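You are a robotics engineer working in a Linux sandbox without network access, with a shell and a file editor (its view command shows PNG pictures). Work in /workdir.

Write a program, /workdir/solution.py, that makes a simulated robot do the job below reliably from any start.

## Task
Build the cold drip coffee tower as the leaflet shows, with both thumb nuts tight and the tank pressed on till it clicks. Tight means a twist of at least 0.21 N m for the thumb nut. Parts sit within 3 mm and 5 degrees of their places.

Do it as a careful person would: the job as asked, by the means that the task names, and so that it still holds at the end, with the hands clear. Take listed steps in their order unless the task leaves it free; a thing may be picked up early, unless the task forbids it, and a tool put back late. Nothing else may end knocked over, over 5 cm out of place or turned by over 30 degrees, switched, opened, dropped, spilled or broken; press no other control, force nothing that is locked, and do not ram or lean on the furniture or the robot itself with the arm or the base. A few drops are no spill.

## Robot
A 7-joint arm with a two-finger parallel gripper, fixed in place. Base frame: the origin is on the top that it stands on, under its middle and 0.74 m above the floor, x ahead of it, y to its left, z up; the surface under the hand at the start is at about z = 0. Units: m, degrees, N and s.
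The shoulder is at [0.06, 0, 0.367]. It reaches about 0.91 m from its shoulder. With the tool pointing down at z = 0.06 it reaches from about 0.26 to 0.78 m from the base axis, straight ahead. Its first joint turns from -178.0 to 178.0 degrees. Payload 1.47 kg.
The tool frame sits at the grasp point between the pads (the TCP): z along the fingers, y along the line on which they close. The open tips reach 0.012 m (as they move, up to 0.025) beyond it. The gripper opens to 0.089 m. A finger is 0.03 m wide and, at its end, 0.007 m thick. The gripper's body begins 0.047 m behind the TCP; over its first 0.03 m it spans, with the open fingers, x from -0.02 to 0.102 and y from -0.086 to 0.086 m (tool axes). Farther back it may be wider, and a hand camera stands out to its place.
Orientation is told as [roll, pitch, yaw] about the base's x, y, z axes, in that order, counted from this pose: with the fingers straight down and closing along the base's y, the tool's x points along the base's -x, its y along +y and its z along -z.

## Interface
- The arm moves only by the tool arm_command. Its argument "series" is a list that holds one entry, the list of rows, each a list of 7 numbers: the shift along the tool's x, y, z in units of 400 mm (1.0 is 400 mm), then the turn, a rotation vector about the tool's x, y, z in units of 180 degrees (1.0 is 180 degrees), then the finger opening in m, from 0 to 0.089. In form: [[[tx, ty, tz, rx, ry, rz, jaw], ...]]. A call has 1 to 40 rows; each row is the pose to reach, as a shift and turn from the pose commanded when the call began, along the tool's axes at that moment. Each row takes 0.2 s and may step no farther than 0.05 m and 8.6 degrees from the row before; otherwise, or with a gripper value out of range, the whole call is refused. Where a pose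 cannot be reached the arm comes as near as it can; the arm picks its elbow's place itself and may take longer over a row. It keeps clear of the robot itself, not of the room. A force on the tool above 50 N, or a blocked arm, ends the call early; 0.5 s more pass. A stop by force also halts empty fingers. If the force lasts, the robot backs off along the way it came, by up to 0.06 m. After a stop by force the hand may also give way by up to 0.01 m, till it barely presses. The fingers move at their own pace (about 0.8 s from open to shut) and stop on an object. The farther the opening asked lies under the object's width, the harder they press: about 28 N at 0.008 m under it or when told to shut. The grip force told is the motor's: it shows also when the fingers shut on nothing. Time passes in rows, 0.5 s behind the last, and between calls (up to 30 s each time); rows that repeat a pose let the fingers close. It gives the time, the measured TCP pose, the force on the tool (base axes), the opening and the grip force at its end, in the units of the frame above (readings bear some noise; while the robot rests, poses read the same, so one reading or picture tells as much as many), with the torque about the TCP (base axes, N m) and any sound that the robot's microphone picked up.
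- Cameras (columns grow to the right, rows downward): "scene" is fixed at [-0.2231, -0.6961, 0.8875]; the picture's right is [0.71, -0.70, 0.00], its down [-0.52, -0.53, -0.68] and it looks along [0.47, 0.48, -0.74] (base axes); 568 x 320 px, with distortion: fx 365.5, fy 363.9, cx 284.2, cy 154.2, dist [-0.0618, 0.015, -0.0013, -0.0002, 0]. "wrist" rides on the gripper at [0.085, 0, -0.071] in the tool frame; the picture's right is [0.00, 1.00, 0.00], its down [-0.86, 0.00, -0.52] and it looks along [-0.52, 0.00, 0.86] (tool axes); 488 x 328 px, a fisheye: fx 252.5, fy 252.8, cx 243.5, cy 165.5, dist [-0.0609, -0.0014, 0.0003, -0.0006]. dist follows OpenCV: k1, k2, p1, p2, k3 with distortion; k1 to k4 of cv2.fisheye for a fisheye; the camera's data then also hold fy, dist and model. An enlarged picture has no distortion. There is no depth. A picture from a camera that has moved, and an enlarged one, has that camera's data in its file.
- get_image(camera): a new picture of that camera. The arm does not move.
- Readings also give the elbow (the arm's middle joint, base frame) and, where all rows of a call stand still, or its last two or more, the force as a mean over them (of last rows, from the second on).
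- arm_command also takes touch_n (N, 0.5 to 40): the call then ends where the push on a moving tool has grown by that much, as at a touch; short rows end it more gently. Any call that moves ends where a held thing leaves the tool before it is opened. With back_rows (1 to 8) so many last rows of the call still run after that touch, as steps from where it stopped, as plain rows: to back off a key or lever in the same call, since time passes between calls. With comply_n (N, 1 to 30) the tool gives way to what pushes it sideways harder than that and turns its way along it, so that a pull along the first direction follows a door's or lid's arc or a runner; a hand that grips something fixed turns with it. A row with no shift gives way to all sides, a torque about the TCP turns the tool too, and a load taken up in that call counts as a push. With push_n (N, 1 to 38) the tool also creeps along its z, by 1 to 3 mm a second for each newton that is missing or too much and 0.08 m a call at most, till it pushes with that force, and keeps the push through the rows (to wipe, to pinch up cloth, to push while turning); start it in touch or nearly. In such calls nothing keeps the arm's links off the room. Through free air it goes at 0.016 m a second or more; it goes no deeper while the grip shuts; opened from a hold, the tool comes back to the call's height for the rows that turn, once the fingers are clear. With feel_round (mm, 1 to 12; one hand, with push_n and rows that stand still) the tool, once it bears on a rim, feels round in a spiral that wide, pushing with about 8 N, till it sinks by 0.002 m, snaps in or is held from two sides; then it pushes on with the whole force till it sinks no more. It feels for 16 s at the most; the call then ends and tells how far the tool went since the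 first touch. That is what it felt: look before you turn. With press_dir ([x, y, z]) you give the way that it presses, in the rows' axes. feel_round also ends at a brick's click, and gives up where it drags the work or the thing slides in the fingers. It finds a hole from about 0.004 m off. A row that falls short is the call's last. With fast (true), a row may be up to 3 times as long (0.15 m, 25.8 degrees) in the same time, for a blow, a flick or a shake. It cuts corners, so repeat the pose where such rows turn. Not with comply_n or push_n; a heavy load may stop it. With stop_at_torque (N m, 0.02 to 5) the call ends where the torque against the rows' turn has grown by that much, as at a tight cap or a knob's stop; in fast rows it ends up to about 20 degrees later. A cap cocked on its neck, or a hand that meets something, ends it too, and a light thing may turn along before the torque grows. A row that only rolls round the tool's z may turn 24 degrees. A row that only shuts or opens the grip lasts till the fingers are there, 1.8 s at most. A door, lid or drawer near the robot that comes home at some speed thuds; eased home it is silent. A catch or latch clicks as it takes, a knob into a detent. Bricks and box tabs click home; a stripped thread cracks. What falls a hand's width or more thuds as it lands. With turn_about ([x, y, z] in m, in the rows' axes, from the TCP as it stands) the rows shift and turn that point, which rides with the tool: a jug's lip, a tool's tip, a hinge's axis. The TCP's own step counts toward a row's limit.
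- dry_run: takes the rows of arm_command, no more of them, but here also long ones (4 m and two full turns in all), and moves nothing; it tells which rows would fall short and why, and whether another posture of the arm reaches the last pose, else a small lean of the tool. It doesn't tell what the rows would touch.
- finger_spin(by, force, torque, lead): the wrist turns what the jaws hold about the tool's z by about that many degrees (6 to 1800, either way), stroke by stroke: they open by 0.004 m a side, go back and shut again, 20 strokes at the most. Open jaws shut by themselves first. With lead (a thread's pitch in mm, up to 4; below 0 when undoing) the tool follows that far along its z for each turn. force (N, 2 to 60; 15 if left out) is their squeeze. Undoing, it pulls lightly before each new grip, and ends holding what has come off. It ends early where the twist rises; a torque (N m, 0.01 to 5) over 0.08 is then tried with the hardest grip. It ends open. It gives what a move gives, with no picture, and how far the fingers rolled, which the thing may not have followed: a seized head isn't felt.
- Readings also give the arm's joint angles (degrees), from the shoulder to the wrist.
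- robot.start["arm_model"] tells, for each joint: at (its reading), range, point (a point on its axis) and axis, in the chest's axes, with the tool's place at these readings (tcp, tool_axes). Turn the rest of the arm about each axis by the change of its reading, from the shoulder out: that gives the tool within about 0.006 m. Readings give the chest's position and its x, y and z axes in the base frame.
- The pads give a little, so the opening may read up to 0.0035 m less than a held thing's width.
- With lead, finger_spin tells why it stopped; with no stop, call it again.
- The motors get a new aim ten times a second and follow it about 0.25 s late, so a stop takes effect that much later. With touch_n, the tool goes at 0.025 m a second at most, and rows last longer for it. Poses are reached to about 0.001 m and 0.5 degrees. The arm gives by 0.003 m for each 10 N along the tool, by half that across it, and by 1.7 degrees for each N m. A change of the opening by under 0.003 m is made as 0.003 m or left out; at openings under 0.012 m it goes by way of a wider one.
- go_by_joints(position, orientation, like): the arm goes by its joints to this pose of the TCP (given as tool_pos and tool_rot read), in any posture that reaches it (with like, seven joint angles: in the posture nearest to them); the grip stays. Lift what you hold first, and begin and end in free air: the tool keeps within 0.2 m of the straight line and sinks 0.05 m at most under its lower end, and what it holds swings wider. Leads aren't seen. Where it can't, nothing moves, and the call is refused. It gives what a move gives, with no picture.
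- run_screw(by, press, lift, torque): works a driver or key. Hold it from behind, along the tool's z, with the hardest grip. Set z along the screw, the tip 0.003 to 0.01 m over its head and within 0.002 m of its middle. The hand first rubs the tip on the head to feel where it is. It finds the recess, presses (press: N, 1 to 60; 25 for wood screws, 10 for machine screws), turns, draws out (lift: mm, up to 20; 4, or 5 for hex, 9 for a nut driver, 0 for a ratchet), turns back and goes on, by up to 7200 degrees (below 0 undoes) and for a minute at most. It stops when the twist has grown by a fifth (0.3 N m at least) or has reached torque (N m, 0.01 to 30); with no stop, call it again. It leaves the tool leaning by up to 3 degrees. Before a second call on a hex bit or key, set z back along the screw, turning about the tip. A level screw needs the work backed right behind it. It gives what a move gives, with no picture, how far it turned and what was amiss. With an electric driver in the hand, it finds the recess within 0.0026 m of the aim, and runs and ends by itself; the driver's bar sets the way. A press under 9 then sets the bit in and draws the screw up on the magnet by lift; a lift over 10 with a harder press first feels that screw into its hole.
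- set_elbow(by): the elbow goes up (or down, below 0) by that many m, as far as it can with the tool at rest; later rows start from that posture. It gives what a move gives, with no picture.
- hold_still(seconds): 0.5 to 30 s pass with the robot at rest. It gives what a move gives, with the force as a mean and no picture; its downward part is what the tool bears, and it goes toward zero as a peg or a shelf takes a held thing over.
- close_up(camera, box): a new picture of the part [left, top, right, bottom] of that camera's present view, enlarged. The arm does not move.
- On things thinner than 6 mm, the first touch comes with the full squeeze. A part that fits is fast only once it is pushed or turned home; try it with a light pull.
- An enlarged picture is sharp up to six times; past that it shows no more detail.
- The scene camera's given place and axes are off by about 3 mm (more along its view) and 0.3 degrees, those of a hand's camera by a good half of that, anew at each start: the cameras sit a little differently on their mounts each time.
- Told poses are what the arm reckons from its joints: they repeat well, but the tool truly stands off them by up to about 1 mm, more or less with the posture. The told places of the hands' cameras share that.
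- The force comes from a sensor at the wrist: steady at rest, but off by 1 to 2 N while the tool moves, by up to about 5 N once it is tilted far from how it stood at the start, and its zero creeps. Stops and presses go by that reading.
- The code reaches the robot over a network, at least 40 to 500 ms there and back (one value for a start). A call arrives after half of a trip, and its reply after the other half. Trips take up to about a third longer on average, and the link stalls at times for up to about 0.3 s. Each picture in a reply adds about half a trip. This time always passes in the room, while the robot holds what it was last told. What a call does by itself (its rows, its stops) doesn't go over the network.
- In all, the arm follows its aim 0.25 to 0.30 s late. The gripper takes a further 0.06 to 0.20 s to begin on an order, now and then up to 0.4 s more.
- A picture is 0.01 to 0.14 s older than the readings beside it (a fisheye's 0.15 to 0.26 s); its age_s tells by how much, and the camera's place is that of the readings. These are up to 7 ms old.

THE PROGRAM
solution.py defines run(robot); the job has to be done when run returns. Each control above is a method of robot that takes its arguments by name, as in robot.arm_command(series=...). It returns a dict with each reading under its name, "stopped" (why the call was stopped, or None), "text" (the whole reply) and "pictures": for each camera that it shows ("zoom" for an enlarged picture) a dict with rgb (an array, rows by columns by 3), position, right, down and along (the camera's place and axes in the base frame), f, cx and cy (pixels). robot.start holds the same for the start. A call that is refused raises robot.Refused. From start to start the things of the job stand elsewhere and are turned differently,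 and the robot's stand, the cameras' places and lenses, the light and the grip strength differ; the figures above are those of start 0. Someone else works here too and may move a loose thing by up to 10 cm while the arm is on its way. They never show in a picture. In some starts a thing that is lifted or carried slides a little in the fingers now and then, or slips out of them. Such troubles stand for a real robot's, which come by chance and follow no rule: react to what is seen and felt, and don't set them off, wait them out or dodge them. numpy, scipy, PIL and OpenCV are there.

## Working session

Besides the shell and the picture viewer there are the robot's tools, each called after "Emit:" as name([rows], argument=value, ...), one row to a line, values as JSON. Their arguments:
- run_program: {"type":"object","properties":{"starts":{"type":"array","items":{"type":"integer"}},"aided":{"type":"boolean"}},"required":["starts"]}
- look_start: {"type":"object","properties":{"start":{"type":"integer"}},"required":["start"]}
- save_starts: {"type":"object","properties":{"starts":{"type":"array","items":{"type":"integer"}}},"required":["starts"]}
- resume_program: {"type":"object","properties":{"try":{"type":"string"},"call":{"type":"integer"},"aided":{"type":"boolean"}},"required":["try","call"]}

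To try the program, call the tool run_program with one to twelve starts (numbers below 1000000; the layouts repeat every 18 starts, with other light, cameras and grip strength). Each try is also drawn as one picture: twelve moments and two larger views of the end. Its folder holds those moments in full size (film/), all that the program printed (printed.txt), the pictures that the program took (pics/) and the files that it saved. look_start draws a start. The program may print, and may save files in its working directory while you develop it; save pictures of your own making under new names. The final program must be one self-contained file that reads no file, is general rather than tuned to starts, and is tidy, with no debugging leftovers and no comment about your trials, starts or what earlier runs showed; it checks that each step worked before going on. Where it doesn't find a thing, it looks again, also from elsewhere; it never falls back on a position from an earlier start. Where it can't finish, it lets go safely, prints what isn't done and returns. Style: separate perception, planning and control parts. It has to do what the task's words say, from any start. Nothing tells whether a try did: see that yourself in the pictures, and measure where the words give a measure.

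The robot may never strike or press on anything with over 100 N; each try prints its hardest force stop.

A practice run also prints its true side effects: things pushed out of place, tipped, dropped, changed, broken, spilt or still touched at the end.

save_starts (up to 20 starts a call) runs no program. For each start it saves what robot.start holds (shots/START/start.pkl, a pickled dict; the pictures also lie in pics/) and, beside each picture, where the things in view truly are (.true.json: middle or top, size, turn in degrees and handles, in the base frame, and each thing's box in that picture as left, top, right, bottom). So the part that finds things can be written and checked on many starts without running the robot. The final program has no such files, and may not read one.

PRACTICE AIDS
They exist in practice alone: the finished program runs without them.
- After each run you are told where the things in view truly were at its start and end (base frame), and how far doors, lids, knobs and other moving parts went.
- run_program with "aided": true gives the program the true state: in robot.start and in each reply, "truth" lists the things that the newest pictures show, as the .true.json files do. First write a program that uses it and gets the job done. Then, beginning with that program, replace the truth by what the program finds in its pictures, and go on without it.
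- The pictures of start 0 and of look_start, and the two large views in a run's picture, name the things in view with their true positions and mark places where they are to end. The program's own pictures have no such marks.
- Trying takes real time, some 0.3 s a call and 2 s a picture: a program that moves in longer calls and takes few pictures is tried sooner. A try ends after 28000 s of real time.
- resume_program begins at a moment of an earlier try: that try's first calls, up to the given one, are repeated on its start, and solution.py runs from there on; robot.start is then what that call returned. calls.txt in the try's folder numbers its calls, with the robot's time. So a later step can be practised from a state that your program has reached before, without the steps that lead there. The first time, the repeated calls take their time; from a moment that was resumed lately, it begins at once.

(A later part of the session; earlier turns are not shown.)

```bash
cd /workdir; cat src/80_hand* src/85_fitter*
```

```text
# ======================================================================================
# Control: taking parts and setting them down
# ======================================================================================

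class Astray(Trouble):
    """A part is not where it was; it should be somewhere round a point."""

    def __init__(self, message, around):
        super().__init__(message)
        self.around = around


class TowerShifted(Trouble):
    """The base is not where it was."""


class Hand:
    """Takes a part, keeps track of how it sits between the fingers, and lets go of it."""
    DOUBT = {LONG_SLEEVE: 0.18, COLLAR: 0.12, WIDE_SHELF: 0.13, SMALL_SHELF: 0.13}

    def __init__(self, arm, camera, planner):
        self.arm, self.camera, self.planner, self.world = arm, camera, planner, planner.world
        self.kind = self.hold = self.first_hold = self.origin = None
        self.way_out, self.free_level = [], 0.0

    @property
    def part(self):
        return Thing(self.kind, self.arm.at @ inverse(self.hold.tool))

    @property
    def points(self):
        return load_points(self.kind, self.hold)

    def look(self, thing):
        return self.camera.zoom(thing.skin(0.01), 0.012)

    def _sight(self, move, views):
        """Adds a look at the part to the views, and gives the way's poses for where the part shows in them."""
        thing, way = move.thing, move.pick
        view = self.look(thing)
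        if view is not None:
            slack, screens = PROPPED if thing.propped else SHIFTED, self.world.standing(thing)
            views.append(view)
            seen, _ = local_fit(Thing(thing.kind, way.at), views, slack, screens)
            if len(views) > 1 and (seen is None or not borne_out(seen, [view], screens)):
                seen, _ = local_fit(Thing(thing.kind, way.at), [view], slack, screens)
            if seen is None:
                raise Astray(f"the {thing.kind.name} is not where it was", thing.middle)
            thing.at = self.world.grounded(seen).at
        poses = [(thing.at if views else way.at) @ inverse(way.at) @ T for T in way.poses]
        if gap(poses[-1], way.poses[-1])[0] > np.clip(way.room - 0.001, 0.002, 0.008):
            raise Trouble(f"the {thing.kind.name} stands aside from where it was expected")
        return poses

    def _feel_to(self, target, thing, step):
        if self.arm.line(target, step, touch_n=5) and gap(self.arm.at, target)[0] > 0.003:
            raise Astray(f"the hand met something on its way to the {thing.kind.name}", thing.middle)

    def _approach(self, move):
        """Goes down the way to the part, by sight."""
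        views = []
        self.arm.set_jaw(move.pick.jaw)
        self.arm.travel(move.pick.joints, hand_points(move.pick.jaw)[::3])
        poses = self._sight(move, views)
        self.way_out = poses[-2::-1]
        for target in poses[1:-1]:
            self._feel_to(target, move.thing, 0.04)
        poses = self._sight(move, views)
        if gap(self.arm.aim, poses[-2])[0] > 0.0015:
            self.arm.go(poses[-2])
        self._feel_to(poses[-1], move.thing, 0.003)
        self.way_out = poses[-2::-1]

    def _gripped(self, thing, hold):
        """Where the part is once the pads have shut on it: midway between them, and on the ground as before."""
        view, across, planned = self.look(thing), self.arm.at[:3, 1] * (1, 1, 0), thing.at @ hold.tool
        centred = shifted(planned, across * (across @ (self.arm.at - planned)[:3, 3])) @ inverse(hold.shut.tool)
        part = self.world.grounded(Thing(thing.kind, centred))
        return local_fit(part, [view], GRIPPED, self.world.standing())[0] or part

    def take(self, move):
        """Takes the part and lifts it clear."""
        thing, width = move.thing, move.hold.width
        self._approach(move)
        self.arm.set_jaw(width - 0.012)
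        self.arm.rest()
        if not -0.006 < self.arm.opening - width < 0.005:
            self.arm.set_jaw(move.pick.jaw)
            raise Astray(f"the fingers did not close on the {thing.kind.name}", thing.middle)
        self.world.loose.remove(thing)
        self.hold = self.first_hold = Hold(width, inverse(self._gripped(thing, move.hold).at) @ self.arm.at)
        self.kind, self.origin = thing.kind, move.pick
        self.withdraw()
        self.check()

    def withdraw(self):
        """Goes back up into free air, the way it came."""
        for target in self.way_out:
            if target[2, 3] > self.arm.at[2, 3] + 0.002:
                self.arm.go(target)
        self.arm.rise(self.free_level)
        self.way_out, self.free_level = [], 0.0

    def holds(self):
        return self.hold is not None and self.arm.opening > self.hold.width - 0.007

    def check(self):
        """Looks how the part sits in the fingers by now. Depth is hard to tell, so it takes a clear sign to change it."""
        view, part = self.look(self.part), self.part
        if not self.holds():
            raise Trouble(f"the {self.kind.name} slipped out of the fingers")
        if view is None:
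            return
        if self.kind.round:
            held, firm = local_fit(part, [view], HELD, frame=pose(part.middle, turn_between(Z, part.middle - view.eye)))
            slid, loose = local_fit(part, [view], SLID, frame=self.arm.at)
        else:
            (held, firm), (slid, loose) = (local_fit(part, [view], slack) for slack in (TURNED, TIPPED))
        seen = (slid if loose > firm + self.DOUBT.get(self.kind, 0.055) else held) or local_fit(part, [view], TIPPED)[0]
        if seen is not None and gap(seen.at, part.at)[0] > 0.0005:
            self.hold = Hold(self.hold.width, inverse(seen.at) @ self.arm.at)

    def sits_badly(self):
        shift, angle = gap(self.hold.tool, self.first_hold.tool)
        return shift > 0.006 or angle > 7

    def lower(self, level, slowly, touch=4):
        """Lowers the tool to level, the last stretch slowly, and tells whether it touched something before."""
        for aim, step in ((level + slowly, 0.04), (level, 0.0015)):
            drop = self.arm.aim[2, 3] - aim
            if drop > 0.002 and self.arm.line(shifted(self.arm.aim, -Z * drop), step, touch_n=touch):
                return True
        return False

    def let_go(self, jaw):
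        """Opens the fingers and gives the part as it was left. From then on, withdrawing takes the fingers well over it."""
        part = self.part
        self.arm.set_jaw(jaw)
        self.kind = self.hold = None
        lowest = apply(self.arm.at, finger_points(0.0))[:, 2].min()
        self.free_level = self.arm.at[2, 3] + max(s.top for s in part.solids) + 0.025 - lowest
        return part

    def way_to(self, goal, top):
        """The way that brings the part to goal, or to just over it where the fingers reach lower than the part."""
        for over in (0, 0.0015, 0.003):
            way = self.planner.place(self.part, shifted(goal, Z * over), self.hold, top)
            if way is not None:
                return way
        raise Trouble(f"the {self.kind.name} is not held so that it can be put in its place")

    def set_down(self, spot):
        """Stands the part on the table at spot."""
        way = self.way_to(spot, SPOT_TOP)
        self.arm.travel(way.joints, self.points)
        self.check()
        tool = way.at @ self.hold.tool
        self.arm.go(shifted(tool, Z * (way.poses[0][2, 3] - tool[2, 3])))
        self.way_out = [self.arm.aim]
        self.lower(tool[2, 3] - 0.012, slowly=0.024)
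        self.world.admit([Thing(self.let_go(way.jaw).kind, way.at)])
        self.withdraw()

    def put_back(self):
        """Leaves the part where it was taken."""
        way = self.origin
        self.arm.travel(way.joints, self.points)
        self.way_out = way.poses[-2::-1]
        for target in way.poses[1:]:
            if self.arm.line(target, 0.005, touch_n=4):
                break
        self.world.loose.append(Thing(self.let_go(way.jaw).kind, way.at))
        self.withdraw()

    def empty(self):
        """Sets down what it holds, and rises into free air."""
        self.withdraw()
        if self.holds():
            spot = self.planner.spot_for(self.part, self.hold)
            self.put_back() if spot is None else self.set_down(spot)


# ======================================================================================
# Control: building parts in
# ======================================================================================

# Small steps aside, along the tool's x and y, at which a part that meets a rim is tried.
PROBES = sorted((0.0012 * (a * X + b * heading(60)) for a in range(-2, 3) for b in range(-2, 3) if abs(a + b) < 3),
                key=lambda aside: np.linalg.norm(aside * (1, 1.25, 0) + 0.0001 * X))


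class Fitter:
    """Brings the part in the hand onto its seat, fastens it, and looks whether it sits right."""
    TIGHT, PITCH, STROKE = 0.3, 1.25, 140

    def __init__(self, hand):
        self.hand, self.arm, self.camera, self.planner, self.world = hand, hand.arm, hand.camera, hand.planner, hand.world

    def _side_looks(self, spots):
        """Enlarged pictures of the spots (a point and a margin each) from both sides of the present pose."""
        hover, views = self.arm.aim, []
        aside = unit(hover[:3, 1] * (1, 1, 0)) * 0.04
        for look in [T for T in (shifted(hover, aside), shifted(hover, -aside))
                     if self.planner.can_shift(self.arm.joints, T, self.hand.points)] or [hover]:
            self.arm.go(look)
            views += [self.camera.zoom(point, margin, self.hand.part.solids) for point, margin in spots]
        return views

    def _sight_seat(self, step):
        """The step's seat, as the camera shows it from here. The tower is moved as far as it is seen to have moved."""
        base, mate = self.world.base, self.world.mate(step)
        mouth = apply(step.seat(mate), Z * step.depth)
        if mate is base:
            model, floor = Thing(RODS, base.at), 0.172
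            views = self._side_looks([(apply(base.at, (x, 0, ROD_TOP - 0.008)), 0.024) for x in (-ROD_X, ROD_X)])
        else:
            model, floor = mate, mouth[2] - 0.03
            views = self._side_looks([(mouth, 0.04)])
        screens = [box((-2, 2), (-2, 2), (-1, floor))] + [s for t in self.world.built if t is not mate for s in t.solids]
        seen, _ = local_fit(model, views, SHIFTED, screens)
        if seen is None:
            raise TowerShifted(f"the {mate.kind.name} is not where it was")
        self.world.move_tower(seen.at @ inverse(model.at) @ base.at)
        seat = step.seat(Thing(mate.kind, seen.at))
        if step.x:
            rod = Thing(ROD, seen.at @ pose(X * step.x))
            seat = shifted(seat, (local_fit(rod, views, SEATED, screens)[0] or rod).middle - rod.middle)
        return seat

    def _insert(self, step, tool):
        """Lowers the part till it rests on its seat, where the tool is at the pose tool, and tells whether it got there."""
        rest, mouth, rim = tool[2, 3] + step.proud, tool[2, 3] + step.depth, -np.inf
        deep = mouth > rest + 0.012
        probed = mouth - 0.006 if deep else rest - 0.004

        def entered():
            level = self.arm.at[2, 3]
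            return level < (mouth - 0.004 if deep else rest + 0.0022) or level < rim - 0.0038 or not self.hand.holds()

        for count, aside in enumerate(PROBES):
            if count:
                rim = max(rim, self.arm.at[2, 3])
                self.arm.rise(max(rim + 0.003, mouth + 0.003))
                self.arm.go(shifted(tool, turn(Z, bearing(tool[:3, 1]) - 90) @ aside + Z * (self.arm.aim - tool)[2, 3]))
            for touch in (4, 8):
                if not entered():
                    self.hand.lower(probed, slowly=mouth + 0.006 - probed, touch=touch)
            if entered():
                break
        else:
            return False
        for touch in (6, 10) if deep else ():
            if self.arm.at[2, 3] > rest + 0.0015 and self.hand.holds():
                self.hand.lower(rest - 0.005, slowly=0.013, touch=touch)
        return not deep or self.arm.at[2, 3] < rest + 0.005

    def _press(self, clicks):
        """Presses the tank on, ever harder, till more than that many clicks have been heard; tells whether they have."""
        for force in (12, 24, 32, 38, 38):
            if self.arm.clicks == clicks and self.hand.holds():
                self.arm.push_down(force)
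        return self.arm.clicks > clicks

    def build_in(self, step):
        """Brings the part in the hand to its seat, and lets go of it there."""
        seat = step.seat(self.world.mate(step))
        way = self.hand.way_to(seat, TOWER_TOP)
        clicks = self.arm.clicks
        for _ in range(2):
            self.arm.travel(way.joints, self.hand.points)
            sighted = self._sight_seat(step)
            self.hand.check()
            if self.hand.sits_badly():
                raise Trouble(f"the {step.kind.name} has slid in the fingers")
            tool = sighted @ inverse(seat) @ way.at @ self.hand.hold.tool
            self.arm.go(shifted(tool, Z * (way.poses[0] - way.poses[-1])[2, 3]))
            self.hand.free_level = self.arm.aim[2, 3]
            if self._insert(step, tool) and (step.kind is not TANK or self._press(clicks)):
                break
            self.hand.withdraw()
        else:
            raise Trouble(f"the {step.kind.name} does not go onto its seat")
        hover = self.hand.free_level
        self.hand.let_go(way.jaw)
        self.hand.free_level = max(hover, self.hand.free_level)
        return sighted

    def _nut_grip(self, nut, rise=0.0):
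        """The tool's pose at the start of a stroke."""
        axes = tool_axes(bearing(nut.middle - SHOULDER) + 180 + self.STROKE / 2)
        return pose(nut.at[:3, 3] + Z * (NUT.fitting[0].tool[2, 3] + rise), axes)

    def reach_nut(self, nut):
        """Brings the open fingers from elsewhere round a nut that sits on its rod."""
        jaw = NUT.fitting[0].width + 0.018
        joints = self.planner.posture(self._nut_grip(nut, 0.08), hand_points(jaw)[::3])
        if joints is None:
            raise Trouble("the hand cannot get at the thumb nut")
        self.arm.set_jaw(jaw)
        self.arm.travel(joints, hand_points(jaw)[::3])
        self.hand.free_level = self.arm.aim[2, 3]
        self.hand.lower(self._nut_grip(nut)[2, 3], slowly=0.02)

    def tighten(self, seat, level):
        """Turns the nut that sits level over seat till it is tight. Each stroke is set on it by sight."""
        nut = Thing(NUT, shifted(seat, Z * level))
        for _ in range(30):
            views = [self.hand.look(nut)]
            self.arm.go(self._nut_grip(nut))
            views.append(self.hand.look(nut))
            seen, _ = local_fit(nut, views, SEATED)
            seen = seen or local_fit(nut, views, LOOSENED)[0]
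            if seen is None:
                raise Astray("the thumb nut is not on its rod", nut.middle)
            if gap(self._nut_grip(seen), self.arm.aim)[0] > 0.0006:
                self.arm.go(self._nut_grip(seen))
            if self.arm.spin(self.STROKE, self.TIGHT, self.PITCH) and seen.at[2, 3] < seat[2, 3] + 0.0025:
                return shifted(seat, (seen.at - seat)[:3, 3] * (1, 1, 0))
            nut = Thing(NUT, shifted(seen.at, -Z * 0.001 * self.PITCH * self.STROKE / 360))
        raise Trouble("the thumb nut does not get tight")

    def sits_right(self, step, seat, views):
        """Whether the views show the part on its seat; if so it is entered as built."""
        part = Thing(step.kind, seat)
        slacks = (SEATED,) if step.x or not step.kind.round else (LEANING, TIPPED)
        seen, _ = max((local_fit(part, views, slack, self.world.standing()) for slack in slacks), key=lambda found: found[1])
        if seen is None:
            return False
        off = seen.middle - part.middle
        if np.hypot(*off[:2]) > (0.0045 if step.x else 0.003) or abs(off[2]) > 0.0025 or seen.tilt > 3.5:
            return False
        self.world.built.append(Thing(step.kind, shifted(seat, off * (1, 1, 0))))
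        return True

    def leave(self, step, seat):
        """Takes the open hand up and away, and tells whether the part is seen on its seat on the way."""
        part = Thing(step.kind, seat)
        self.arm.rise(self.arm.aim[2, 3] + 0.02)
        views = [self.hand.look(part)]
        self.hand.withdraw()
        return self.sits_right(step, seat, views + [self.hand.look(part)])
```

```bash
cd /workdir; cat src/90_build* src/32_fit* src/20_parts*
```

```text
# ======================================================================================
# Control: the job
# ======================================================================================

class Builder:
    """Carries out the leaflet's steps, and gets over what goes wrong in them."""

    def __init__(self, robot):
        pictures = robot.start["pictures"]
        self.world = World(find_table([View(pictures["scene"]), View(pictures["wrist"], robot.start["opening"])]))
        self.planner = Planner(Kinematics(robot.start), self.world)
        self.arm = Arm(robot, self.planner)
        self.camera = Camera(robot, self.arm)
        self.scout = Scout(self.arm, self.camera, self.planner)
        self.hand = Hand(self.arm, self.camera, self.planner)
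        self.fitter = Fitter(self.hand)

    def _finish(self, step, seat, level):
        """Fastens a part that the open fingers stand round, level over its seat, and leaves it."""
        if step.kind is NUT:
            seat = self.fitter.tighten(seat, level)
        if not self.fitter.leave(step, seat):
            raise Astray(f"the {step.kind.name} is not on its seat", seat[:3, 3])

    def _attempt(self, step):
        """Makes the next move toward the step's end."""
        if not self.world.loose_of(step.kind):
            self.scout.search(step.kind, self.world.base.middle)
        if not self.world.loose_of(step.kind):
            raise Trouble(f"the {step.kind.name} is not to be found")
        parts = self.world.loose_of(step.kind)
        try:
            move = self.planner.move(parts, step.seat(self.world.mate(step)))
        except Trouble as trouble:
            raise Astray(trouble, parts[0].middle) from None
        self.hand.take(move)
        if move.spot is not None:
            self.hand.set_down(move.spot)
            if move.spot[2, 3] > 0.001:
                self.scout.search(move.thing.kind, move.spot[:3, 3])
        elif self.hand.sits_badly():
            raise Trouble(f"the {step.kind.name} has slid in the fingers")
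        else:
            self._finish(step, self.fitter.build_in(step), step.proud)

    def _look_at_seat(self, step):
        """Looks from two sides for a part that was lost over its seat, and tells whether it is there.

        One that sits right is entered as built; a nut on its rod is tightened; one that sits badly is entered as loose."""
        seat = step.seat(self.world.mate(step))
        part = Thing(step.kind, shifted(seat, Z * step.proud / 2))
        views = self.scout.views_round(part)
        if step.kind not in (NUT, TANK) and self.fitter.sits_right(step, seat, views):
            return True
        seen, _ = local_fit(part, views, LOOSENED if step.x else TIPPED, self.world.standing())
        if seen is not None and step.kind is NUT:
            self.fitter.reach_nut(seen)
            self._finish(step, seat, (seen.at - seat)[2, 3])
        elif seen is not None:
            self.world.loose.append(seen)
        return seen is not None

    def _recover(self, step, trouble):
        """Gets the hand free and the world right again."""
        around = getattr(trouble, "around", None)
        self.arm.rest()
        if self.hand.hold is not None and not self.hand.holds():
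            around = self.hand.let_go(self.hand.hold.width + 0.01).middle
        self.hand.empty()
        seat = step.seat(self.world.mate(step))
        over_seat = around is not None and np.linalg.norm((around - seat[:3, 3])[:2]) < 0.05
        if isinstance(trouble, TowerShifted) or over_seat:
            self.scout.find_tower()
        if around is not None and not (over_seat and self._look_at_seat(step)):
            self.scout.search(step.kind, around)

    def do(self, step):
        done, troubles = len(self.world.built) + 1, []
        for _ in range(12):
            try:
                if troubles:
                    self._recover(step, troubles.pop())
                if len(self.world.built) < done:
                    self._attempt(step)
            except Trouble as trouble:
                print(f"Trying again: {trouble}.")
                troubles.append(trouble)
            if len(self.world.built) == done:
                return
        raise Trouble(f"the {step.kind.name} could not be built in")


def run(robot):
    builder = None
    try:
        builder = Builder(robot)
        builder.scout.explore()
        for step in STEPS:
            builder.do(step)
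        print("The tower is built.")
    except (Trouble, robot.Refused) as trouble:
        left = STEPS[len(builder.world.built) if builder else 0:]
        print(f"Stopped: {trouble}. Not built in: {', '.join(step.kind.name for step in left)}.")
    if builder:
        with suppress(Trouble, robot.Refused):
            builder.hand.empty()


# ======================================================================================
# Perception: fitting a part's model to the edges in pictures
# ======================================================================================

# How far a thing is likely to be from where it is expected: along three axes (m) and about them (degrees).
SHIFTED = (0.003, 0.003, 0.0007, 0, 0, 2.5)
PROPPED = (0.003, 0.003, 0.001, 5, 5, 5)
GRIPPED = (0.001, 0.001, 0, 0, 0, 1.5)
HELD = (0.0008, 0.0008, 0, 0, 0, 0)
TURNED = (0.0012, 0.0012, 0, 0, 0, 4)
SLID = (0.005, 0.0002, 0.005, 0, 5, 0)
SEATED = (0.0012, 0.0012, 0.0008, 0, 0, 0.6)
LEANING = (0.001, 0.001, 0.001, 2, 2, 0)
LOOSENED = (0.002, 0.002, 0.004, 0, 0, 0)
TIPPED = (0.003, 0.003, 0.004, 5, 5, 4)


@dataclass
class Edges:
    """Points on a thing's edges in one view. Normals lie square to the line of sight and point outward."""
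    points: np.ndarray
    tangents: np.ndarray
    normals: np.ndarray
    materials: np.ndarray
    outer: np.ndarray


def visible_edges(thing, view, screens=()):
    """The edges of thing that neither it, nor the hand, nor the screening solids hide."""
    solids = thing.solids
    bodies = [s.grown(-0.0003, 0.0002) for s in solids]
    found = []
    for k, solid in enumerate(solids + [mark.moved(thing.at) for mark in thing.kind.marks]):
        points, tangents, outer = solid.edges(view.eye, thing.kind.edge_step)
        seen, outer = view.inside(points), outer & (solid.material != "rim")
        for body in bodies[:k] + bodies[k + 1:]:
            entry = body.entry(view.eye, points)
            if body.material != "glass":
                seen &= entry > (0.994 if solid.material == "rim" else 1.0)
            if body.material == solid.material:
                outer &= np.isinf(entry)
        normals = unit(np.cross(tangents, points - view.eye))
        normals *= np.sign(((points - solid.at[:3, 3]) * normals).sum(1, keepdims=True) + 1e-12)
        found.append([column[seen] for column in (points, tangents, normals, np.full(len(points), solid.material), outer)])
    columns = [np.concatenate(column) for column in zip(*found)]
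    seen = np.ones(len(columns[0]), bool)
    for screen in [s.grown(0.0008, 0.0008) for s in view.hand + view.load] + [s for s in screens if s.material != "glass"]:
        seen &= screen.entry(view.eye, columns[0]) > 1
    return Edges(*(column[seen] for column in columns))


def colour_response(view, edges, offsets):
    """Along each outline point's normal: how well the part's material ends there."""
    span = max(2, int(round(0.006 / (offsets[1] - offsets[0]))))
    wider = np.linspace(-1, 1, len(offsets) + 2 * span) * (offsets[-1] + span * (offsets[1] - offsets[0]))
    pixels = view.project(edges.points[:, None] + edges.normals[:, None] * wider[:, None])
    like, used = np.zeros(pixels.shape[:2], np.float32), np.zeros(len(pixels), bool)
    for material in set(edges.materials[edges.outer]) & set(view.materials):
        rows = edges.outer & (edges.materials == material)
        like[rows], used[rows] = view.sample(view.materials[material], pixels[rows]), True
    step = np.r_[np.ones(span), 0, -np.ones(span)] / span
    return ndimage.correlate1d(like, step, axis=1)[:, span:-span].clip(0), used


def edge_response(view, edges, offsets):
    """Along each point's normal: how clearly an edge runs there."""
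    distance = np.linalg.norm(edges.points - view.eye, axis=1).mean()
    blur = max(offsets[1] - offsets[0], distance / view.focal[0])
    across = edges.points[:, None] + edges.normals[:, None] * offsets[:, None]
    levels = sum(view.sample(view.levels, view.project(across + edges.tangents[:, None] * blur * k))
                 for k in (-1.5, -0.5, 0.5, 1.5)) / 4
    sigma = blur / (offsets[1] - offsets[0])
    slope = ndimage.gaussian_filter1d(levels, sigma, axis=1, order=1, mode="nearest") * sigma * 2.5
    strength = np.linalg.norm(slope + 0.8 * (slope - slope.mean(2, keepdims=True)), axis=2)
    crest = strength / (ndimage.maximum_filter1d(strength, 2 * int(2 * sigma + 0.5) + 1, axis=1) + 1e-6)
    return strength ** 2 / (strength ** 2 + 0.07 ** 2) * crest ** 4, np.ones(len(strength), bool)


def climb(responses, offsets, rates, slack):
    """The small motion that brings the edges onto the best responses, and the mean response there.

    Rates tell how each point moves along its normal with each freedom; slack is how far each is likely to go."""
    reach, rows, rates = offsets[-1], np.arange(len(rates)), rates * slack
    spacing = offsets[1] - offsets[0]

    def worth(motions, blur):
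        smooth = np.pad(ndimage.gaussian_filter1d(responses, blur, axis=1), ((0, 0), (1, 1)))
        columns = np.rint((motions @ rates.T + reach) / spacing).astype(int).clip(-1, len(offsets)) + 1
        return smooth[rows, columns].mean(1) * np.exp(-0.02 * (motions ** 2).sum(1))

    spread = np.minimum(1.2, 0.7 * reach / (np.abs(rates).max(0) + 1e-9))
    trials = np.random.default_rng(0).normal(size=(500, len(slack))) * spread * np.linspace(0, 1, 500)[:, None] ** 0.5
    motions = trials[np.argsort(-worth(trials, 2.5))[:5]]
    for motion in motions:
        for window in np.array([4, 3, 3, 2, 2, 1.5, 1.5, 1.2]) * spacing:
            near = responses * np.exp(-0.5 * ((offsets - (rates @ motion)[:, None]) / window) ** 2)
            peak = near.max(1)
            weights = peak ** 2 / window ** 2 / 4
            wanted = near ** 2 @ offsets / ((near ** 2).sum(1) + 1e-12)
            motion[:] = np.linalg.solve(rates.T * weights @ rates + np.eye(len(slack)), rates.T @ (weights * wanted))
    scores = worth(motions, 0.8)
    return motions[scores.argmax()] * slack, scores.max()


def nudged(T, frame, motion):
    """T after a small motion (shift, then rotation vector) along and about the axes of frame."""
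    return frame @ pose(motion[:3], Rotation.from_rotvec(motion[3:]).as_matrix()) @ inverse(frame) @ T


def edge_rates(edges, frame):
    arms = np.cross(edges.points - frame[:3, 3], edges.normals)
    return np.hstack([edges.normals @ frame[:3, :3], arms @ frame[:3, :3]])


def fit(thing, views, slack, reaches, respond=edge_response, screens=(), frame=None):
    """The thing moved to where it matches the views best, and how well it matches (0 to 1).

    Slack (three in m, three in degrees) counts along the axes of frame: by default the base's, at the thing."""
    slack = np.array(slack) * (1, 1, 1, *np.radians([1, 1, 1])) + 1e-7
    score = 0.0
    for reach in reaches:
        offsets, about = np.linspace(-reach, reach, 41), pose(thing.middle) if frame is None else frame
        responses, rates = [], []
        for view in views:
            edges = visible_edges(thing, view, screens)
            if len(edges.points) > 5:
                response, used = respond(view, edges, offsets)
                responses.append(response[used])
                rates.append(edge_rates(edges, about)[used])
        if sum(map(len, rates)) < 12:
            return thing, 0.0
        motion, score = climb(np.vstack(responses), offsets, np.vstack(rates), slack)
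        thing = Thing(thing.kind, nudged(thing.at, about, motion))
    return thing, score


def calibrate(base, looks):
    """The wrist camera's mounting error and the base's pose, from looks (lists of views) from several sides."""
    error, likely = np.eye(4), np.r_[[0.0017] * 3, [0.003] * 3, 0.01, 0.01, 0.0007, 0.001, 0.001, 0.05]
    total = np.zeros(12)
    for reaches, slack in (((0.007, 0.003), 0.003), ((0.002, 0.001), 0.001), ((0.001,), 0.0005)):
        rates, wanted = [], []
        for views in looks:
            views = [view.mount(error) for view in views]
            seen, score = fit(base, views, (slack,) * 3 + (150 * slack,) * 3, reaches)
            for view in views:
                edges = visible_edges(base, view)
                weights = score / (0.0003 + 0.001 * np.linalg.norm(edges.points - view.eye, axis=1))
                rates.append(np.hstack([-edge_rates(edges, view.at), edge_rates(edges, base.at)]) * weights[:, None])
                moved = apply(seen.at @ inverse(base.at), edges.points) - edges.points
                wanted.append((moved * edges.normals).sum(1) * weights)
        rates, wanted = np.vstack(rates), np.concatenate(wanted)
        step = least_squares(lambda p: np.r_[rates @ p - wanted, (total + p) / likely], np.zeros(12),
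                             loss="soft_l1", x_scale=likely).x
        total += step
        error, base = nudged(error, error, step[:6]), Thing(base.kind, nudged(base.at, base.at, step[6:]))
    return error, Thing(base.kind, pose(base.at[:3, 3], turn(Z, bearing(base.at[:3, 0]))))


def colour_share(thing, views, screens=()):
    """How well the colours of thing end at its outline (0 to 1)."""
    shares = [np.zeros(1)]
    for view in views:
        edges = visible_edges(thing, view, screens)
        if len(edges.points) > 5:
            response, used = colour_response(view, edges, np.linspace(-0.001, 0.001, 5))
            shares.append(response[used, 2])
    return np.concatenate(shares).mean()


def local_fit(thing, views, slack, screens=(), frame=None):
    """The thing fitted to the views, and how well they bear it out; None and 0 if they don't.

    It is tried where it is expected, and where edges or colours farther off draw it."""
    views, reach = [view for view in views if view is not None], 3.5 * max(slack[:3])
    starts = [thing] + [fit(thing, views, slack, (reach, reach / 2.5), respond, screens, frame)[0]
                        for respond in (edge_response, colour_response) if reach > 0.004]
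    fine = np.minimum(slack, (0.0012, 0.0012, 0.0012, 2, 2, 2))
    fits = [fit(start, views, fine, (0.0025, 0.001), edge_response, screens, frame)[0] for start in starts]
    shares = [evidence(seen, views, screens)[0] for seen in fits]
    worths = [(share + 0.5 * colour_share(seen, views, screens)) * (share > convincing(thing.kind) - 0.05)
              for seen, share in zip(fits, shares)]
    return (fits[int(np.argmax(worths))], max(worths)) if max(worths) > 0 else (None, 0.0)


def convincing(kind):
    """The share of its edges that a part shows at least, where it truly is."""
    return 0.47 if kind.clear else 0.7
< truncated lines 299-322 >
...True, eq=False)
class Hold:
    """A way to hold a part: the part's width between the pads, and the tool's pose in the part's frame.

    Pads that meet the part askew turn it flat against them as they shut; then the tool's pose becomes squared."""
    width: float
    tool: np.ndarray
    squared: np.ndarray = None

    @property
    def shut(self):
        return self if self.squared is None else Hold(self.width, self.squared)


def tip_hold(width, level, pitch=0.0):
    """The pads reach down to level; pitched, they hold near their low corner."""
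    aside = 0.007 * np.clip(pitch / 20, -1, 1)
    rise = (0.0155 - abs(aside)) * abs(np.sin(np.radians(pitch)))
    axes = tool_axes(0, pitch)
    return Hold(width, pose(Z * (level + rise) - axes @ (-aside, 0, finger_reach(width)), axes))


def mid_hold(width, level, pitch):
    """The middle of the pads lies on the part's axis at level."""
    return Hold(width, pose(Z * level, tool_axes(0, pitch)))


def rim_hold(width, radius, yaw=0.0, roll=0.0):
    """The pads hold a shelf's ring down to its underside, radius away from its middle."""
    pinch, reach = heading(yaw + 90) * radius + Z * 0.005, finger_reach(width) - 0.004 - 0.00015 * abs(roll)
    return Hold(width, *(pose(pinch - axes[:, 2] * reach, axes) for axes in (tool_axes(yaw, 0, roll), tool_axes(yaw))))


@dataclass(eq=False)
class Kind:
    """Fitting holds serve to build the part in. At its waists (a width and a level each) it can be taken however it lies.

    Marks are rims that show in pictures but take up no room of their own."""
    name: str
    solids: list
    marks: list = ()
    fitting: list = ()
    waists: list = ()
    round: bool = True
    reversible: bool = False
    rolls: bool = False

    @cached_property
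    def height(self):
        return max(s.top for s in (*self.solids, *self.marks))

    @cached_property
    def radius(self):
        return max(np.hypot(*s.skin(0.05)[:, :2].T).max() for s in self.solids)

    @property
    def edge_step(self):
        return np.clip(max(max(s.half[:-1]) for s in self.solids) / 12, 0.0012, 0.008)

    @property
    def clear(self):
        return any(s.material == "glass" for s in self.solids)

    @cached_property
    def profile(self):
        """The corners of a round part's section, about its middle."""
        return np.array([(side * s.half[0], s.at[2, 3] + end * s.half[1] - self.height / 2)
                         for s in self.solids for side in (-1, 1) for end in (-1, 1)])

    @cached_property
    def stances(self):
        """The tilts at which it can rest on a level top; upright first."""
        tilts = [0]
        if self.round:
            hull = ConvexHull(self.profile)
            for (a, b), (out, up, offset) in zip(self.profile[hull.simplices], hull.equations):
                steady = a @ (b - a) < 0 < b @ (b - a) and np.linalg.norm(b - a) > 0.6 * -offset
                if steady and out > -0.01 and up > -0.99 and not (self.reversible and up > 0.99):
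                    tilts.append(round(np.degrees(np.arctan2(abs(out), -up))))
        return tilts

    def stages(self, tilt):
        """The tilts at which it may be let go on its way from that tilt to standing upright, the best first."""
        tilt = min(tilt, 180 - tilt) if self.reversible else tilt
        falls_upright = self.height < 1.1 * self.radius and tilt > 60
        return [0] + [35] * int(falls_upright) + sorted(stance for stance in self.stances[1:] if stance < tilt + 10)

    def resting(self, tilt):
        """Its pose at that tilt on a level top, with its middle over the origin."""
        if not tilt:
            return np.eye(4)
        axes = turn(Y, tilt)
        return pose(-Z * (self.profile @ axes[2, ::2]).min() - axes[:, 2] * self.height / 2, axes)


def stack(*steps):
    """Cylinders on top of each other, each given by its radius, the level of its top and its material."""
    levels = [0.0] + [step[1] for step in steps]
    return [cylinder(radius, levels[k:k + 2], material=material) for k, (radius, _, material) in enumerate(steps)]


def rims(radius, *levels, x=0.0):
    return [cylinder(radius, (level, level), x, material="rim") for level in levels]


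def upright(width, level):
    return [tip_hold(width, level, pitch) for pitch in (0, -12, 12, -22, 22)]


def shelf(name, bore, fitting):
    thick = (0, 0.01)
    solids = [box((-ROD_X, ROD_X), (-0.014, 0.014), thick, "walnut"), cylinder(0.029, thick, material="walnut")]
    return Kind(name, solids + [cylinder(0.014, thick, x, material="walnut") for x in (-ROD_X, ROD_X)],
                rims(bore, *thick) + rims(0.0046, *thick, x=-ROD_X) + rims(0.0046, *thick, x=ROD_X), fitting,
                round=False, reversible=True)


def sleeve(name, length, fitting):
    return Kind(name, stack((0.0104, length, "walnut")), rims(0.005, 0, length), fitting,
                [(0.021, length - 0.024), (0.021, length - 0.01)], reversible=True, rolls=True)


LEAFLET_FOOT = Kind("leaflet", [box((-0.21, 0.21), (-0.0965, 0.0965), (0, 0.002), "anything")], round=False)
LEAFLET = Kind("leaflet", [Solid(pose((0, -0.0215, 0.133), turn(X, -30)), (0.21, 0.001, 0.15))], round=False)
LEAFLET_PROP = [box((-0.21, 0.21), (-0.0965 + 0.577 * top, 0.097), (0, top)) for top in (0.01, 0.05, 0.11, 0.17)]
PEG_BOARD = Kind("peg board", [box((-0.125, 0.125), (-0.055, 0.055), (0, 0.01), "beech")], round=False)
PEGS = [cylinder(0.004, (0.01, 0.026), x, 0.032) for x in (-0.105, -0.035, 0.035, 0.105)]
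RACK = Kind("shelf rest", [box((-0.09, 0.09), (-0.07, 0.07), (0, 0.008), "wood")]
            + [box((x - 0.004, x + 0.004), (-0.06, 0.06), (0.008, 0.02)) for x in (-0.056, 0.056)], round=False)
BASE = Kind("base", [box((-0.1, 0.1), (-0.056, 0.056), (0.002, PLATE_TOP - 0.0015), "walnut")]
            + [cylinder(0.004, (PLATE_TOP, ROD_TOP - 0.0013), x) for x in (-ROD_X, ROD_X)],
            rims(0.0339, 0.0275) + rims(0.03, 0.0275) + rims(0.003, ROD_TOP, x=-ROD_X) + rims(0.003, ROD_TOP, x=ROD_X),
            round=False)
ROD = Kind("rod", [cylinder(0.004, (0.17, 0.2215)), cylinder(0.004, (0.2215, ROD_TOP - 0.0013), material="white")],
           rims(0.003, ROD_TOP))
RODS = Kind("rods", *([s.moved(pose(X * x)) for x in (-ROD_X, ROD_X) for s in group] for group in (ROD.solids, ROD.marks)),
            round=False)
LONG_SLEEVE = sleeve("long sleeve", 0.105, [mid_hold(0.021, 0.085, -45), mid_hold(0.021, 0.085, -55)])
SHORT_SLEEVE = sleeve("short sleeve", 0.075, [tip_hold(0.021, 0.052), mid_hold(0.021, 0.06, -45)])
WIDE_SHELF = shelf("wide-hole shelf", 0.0205, [rim_hold(0.0155, side * 0.0213, roll=roll)
                                               for roll in (0, 8, -8, 15, -15, 22, -22, 30, -30) for side in (1, -1)])
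SMALL_SHELF = shelf("small-hole shelf", 0.0105, [rim_hold(0.058, 0, yaw) for yaw in (0, 15, -15)])
CARAFE = Kind("carafe", [cylinder(0.0262, (0, 0.0026), material="glass", sharp=()),
                         cylinder(0.0279, (0.0026, 0.045), material="glass", sharp=(-1,)),
                         cylinder(0.0232, (0.045, 0.0741), material="glass", sharp=(1,))],
              rims(0.0216, 0.0749) + rims(0.0256, 0.0036),
              upright(0.056, 0.03) + [mid_hold(0.056, 0.042, pitch) for pitch in (45, -45)], [(0.056, 0.04), (0.056, 0.02)])
CUP = Kind("grounds cup", stack((0.0193, 0.028, "amber"), (0.0254, 0.0395, "brass"), (0.0194, 0.066, "amber")),
           rims(0.0166, 0.066), upright(0.039, 0.041), [(0.051, 0.034)])
FILTER = Kind("stem filter", stack((0.0154, 0.003, "white"), (0.0024, 0.065, None), (0.0069, 0.075, "black")),
              rims(0.0057, 0.076), upright(0.014, 0.0645), [(0.014, 0.07)])
COLLAR = Kind("collar", stack((0.012, 0.008, "black")), rims(0.0053, 0, 0.008),
              upright(0.024, 0.0015), [(0.024, 0.004)], reversible=True)
NUT = Kind("thumb nut", stack((0.0088, 0.005, "brass"), (0.0147, 0.015, "brass")), rims(0.005, 0, 0.015),
           [tip_hold(0.03, 0.004)], [(0.03, 0.01)])
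VALVE = Kind("drip valve", stack((0.0096, 0.02, "brass"), (0.0177, 0.031, "brass"), (0.0057, 0.039, "brass")),
             rims(0.0046, 0.04), upright(0.036, 0.0215), [(0.036, 0.0255)])
TANK = Kind("tank", stack((0.0198, 0.0115, "black"), (0.0278, 0.08, "glass")), rims(0.0065, 0, 0.0115) + rims(0.0248, 0.08),
            upright(0.056, 0.04)[:3], [(0.056, 0.05), (0.056, 0.025)], rolls=True)
LID = Kind("lid", stack((0.0247, 0.005, None), (0.029, 0.0097, "walnut"), (0.0089, 0.0265, "walnut")),
           rims(0.028, 0.011) + rims(0.007, 0.029), upright(0.018, 0.013), [(0.058, 0.0075)])
SOMETHING = Kind("something", stack((0.014, 0.01, "anything")))


@dataclass(eq=False)
class Step:
    """A step of the leaflet: a part goes onto its mate, at x along and level over the mate's foot.

    It meets the mate depth above its seat. A part that has to be fastened first comes to rest proud of its seat."""
    kind: Kind
    mate: Kind
    level: float
    depth: float
    x: float = 0.0
    proud: float = 0.0

    def seat(self, mate):
        return pose(apply(mate.at, (self.x, 0, mate.kind.height / 2)) + Z * (self.level - mate.kind.height / 2),
                    turn(Z, bearing(mate.at[:3, 0])))


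def on_rods(kind, level, proud=0.0):
    return [Step(kind, BASE, level, ROD_TOP - level, x, proud) for x in (-ROD_X, ROD_X)]


STEPS = [*on_rods(LONG_SLEEVE, PLATE_TOP),
         Step(CARAFE, BASE, PLATE_TOP, 0.006),
         Step(WIDE_SHELF, BASE, 0.127, ROD_TOP - 0.127),
         Step(CUP, WIDE_SHELF, -0.018, 0.028),
         Step(FILTER, CUP, 0.004, 0.062),
         *on_rods(SHORT_SLEEVE, 0.137),
         Step(SMALL_SHELF, BASE, 0.212, ROD_TOP - 0.212),
         *on_rods(COLLAR, 0.222),
         *on_rods(NUT, 0.230, proud=0.007),
         Step(VALVE, SMALL_SHELF, -0.01, 0.02),
         Step(TANK, VALVE, 0.031, 0.009, proud=0.002),
         Step(LID, TANK, 0.075, 0.005)]
PARTS = [step.kind for step in STEPS]


@dataclass(eq=False)
class Thing:
    kind: Kind
    at: np.ndarray

    @property
    def solids(self):
        return [s.moved(self.at) for s in self.kind.solids]

    @property
    def middle(self):
        return apply(self.at, Z * self.kind.height / 2)

    @property
    def tilt(self):
        return angle_between(self.at[:3, 2], Z)

    @property
    def propped(self):
        return min(abs(self.tilt - tilt) for tilt in (0, 90, 180)) > 5

    def skin(self, step):
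        return np.vstack([s.skin(step) for s in self.solids])

    def levelled(self):
        """A round part that lies or leans, turned about its own axis till its y axis is level."""
        axis = self.at[:3, 2]
        if abs(axis[2]) > 0.95 or not self.kind.round:
            return self
        level = unit(np.cross(Z, axis))
        return Thing(self.kind, pose(self.at[:3, 3], np.column_stack([np.cross(level, axis), level, axis])))

    def fetching_holds(self, leans):
        """Holds that keep the pads over the ground that it rests on: across a waist, or end to end."""
        kind, at, floor = self.kind, self.levelled().at, self.skin(0.004)[:, 2].min()
        yaws = (-90, 90) if abs(at[2, 2]) <= 0.95 else (-90,)
        grips = [(*waist, yaw) for waist in kind.waists for yaw in yaws]
        if abs(self.tilt - 90) < 8 and kind.height < OPEN - 0.008:
            grips += [(kind.height, kind.height / 2, yaw) for yaw in (0, 180)]
        holds = []
        for lean, (width, level, yaw) in itertools.product(leans, grips):
            point = apply(at, Z * level)
            over = pose(point * (1, 1, 0), turn(Z, bearing(at[:3, 1]) + yaw))
            holds.append(Hold(width, inverse(at) @ over @ tip_hold(width, max(floor + 0.0015, point[2] - 0.018), lean).tool))
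        return holds


@dataclass
class World:
    """What is known of the room. Boards are low and may carry parts; fixtures are all else that stands there.

    Up to the level unknown, anything may stand anywhere on the table."""
    table: Solid
    unknown: float = 0.27
    fixtures: list = field(default_factory=list)
    boards: list = field(default_factory=list)
    base: Thing = None
    loose: list = field(default_factory=list)
    built: list = field(default_factory=list)

    def standing(self, without=None):
        things = [t for t in [self.base] + self.loose + self.built if t is not None and t is not without]
        return self.fixtures + [s for thing in things for s in thing.solids]

    def solids(self, without=None):
        depth, width, _ = self.table.half
        walls = [box((depth, depth + 1), (-2, 2), (0, 3)), box((-2, 2), (width, width + 1), (0, 3)),
                 box((-2, 2), (-width - 1, -width), (0, 3))]
        return [wall.moved(self.table.at) for wall in walls] + self.standing(without)

    def shunned(self):
        """What the arm keeps away from on its longer ways."""
        return self.solids() + [self.table.grown(0, self.unknown)]

    def board_solids(self):
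        solids = [s for board in self.boards for s in board.solids]
        return solids + [peg.moved(board.at) for board in self.boards if board.kind is PEG_BOARD for peg in PEGS]

    def ground(self, points):
        """The level at which a part rests over each point."""
        level = np.zeros(points.shape[:-1])
        for board in self.boards:
            over = (np.abs(apply(inverse(board.at), points)[..., :2]) < board.kind.solids[0].half[:2]).all(-1)
            level = np.where(over, board.kind.height, level)
        return level

    def grounded(self, thing):
        """The thing set exactly on the ground, if it is near it."""
        over = thing.skin(0.004)[:, 2].min() - self.ground(thing.middle)
        return Thing(thing.kind, shifted(thing.at, -Z * over * (abs(over) < 0.003)))

    def in_tower(self, thing):
        """Whether thing sits on one of the rods, or in the middle between them."""
        place = apply(inverse(self.base.at), thing.middle)
        return min(np.hypot(place[0] - x, place[1]) for x in (-ROD_X, 0, ROD_X)) < 0.015

    def loose_of(self, kind):
        return [thing for thing in self.loose if thing.kind is kind]

    def mate(self, step):
        return next(thing for thing in [self.base] + self.built if thing.kind is step.mate)

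    def missing(self):
        """The kinds of the parts whose whereabouts are not known."""
        kinds = list(PARTS)
        for thing in self.built + self.loose:
            if thing.kind in kinds:
                kinds.remove(thing.kind)
        return kinds

    def admit(self, things):
        """Enters things as loose, as far as parts of their kinds are missing."""
        for thing in things:
            if thing.kind in self.missing():
                self.loose.append(self.grounded(thing))

    def move_tower(self, at):
        """Slides the base over the table to a new pose, with all that is built on it."""
        change = shifted(at, Z * (self.base.at - at)[2, 3]) @ inverse(self.base.at)
        for thing in [self.base] + self.built:
            thing.at = change @ thing.at
```

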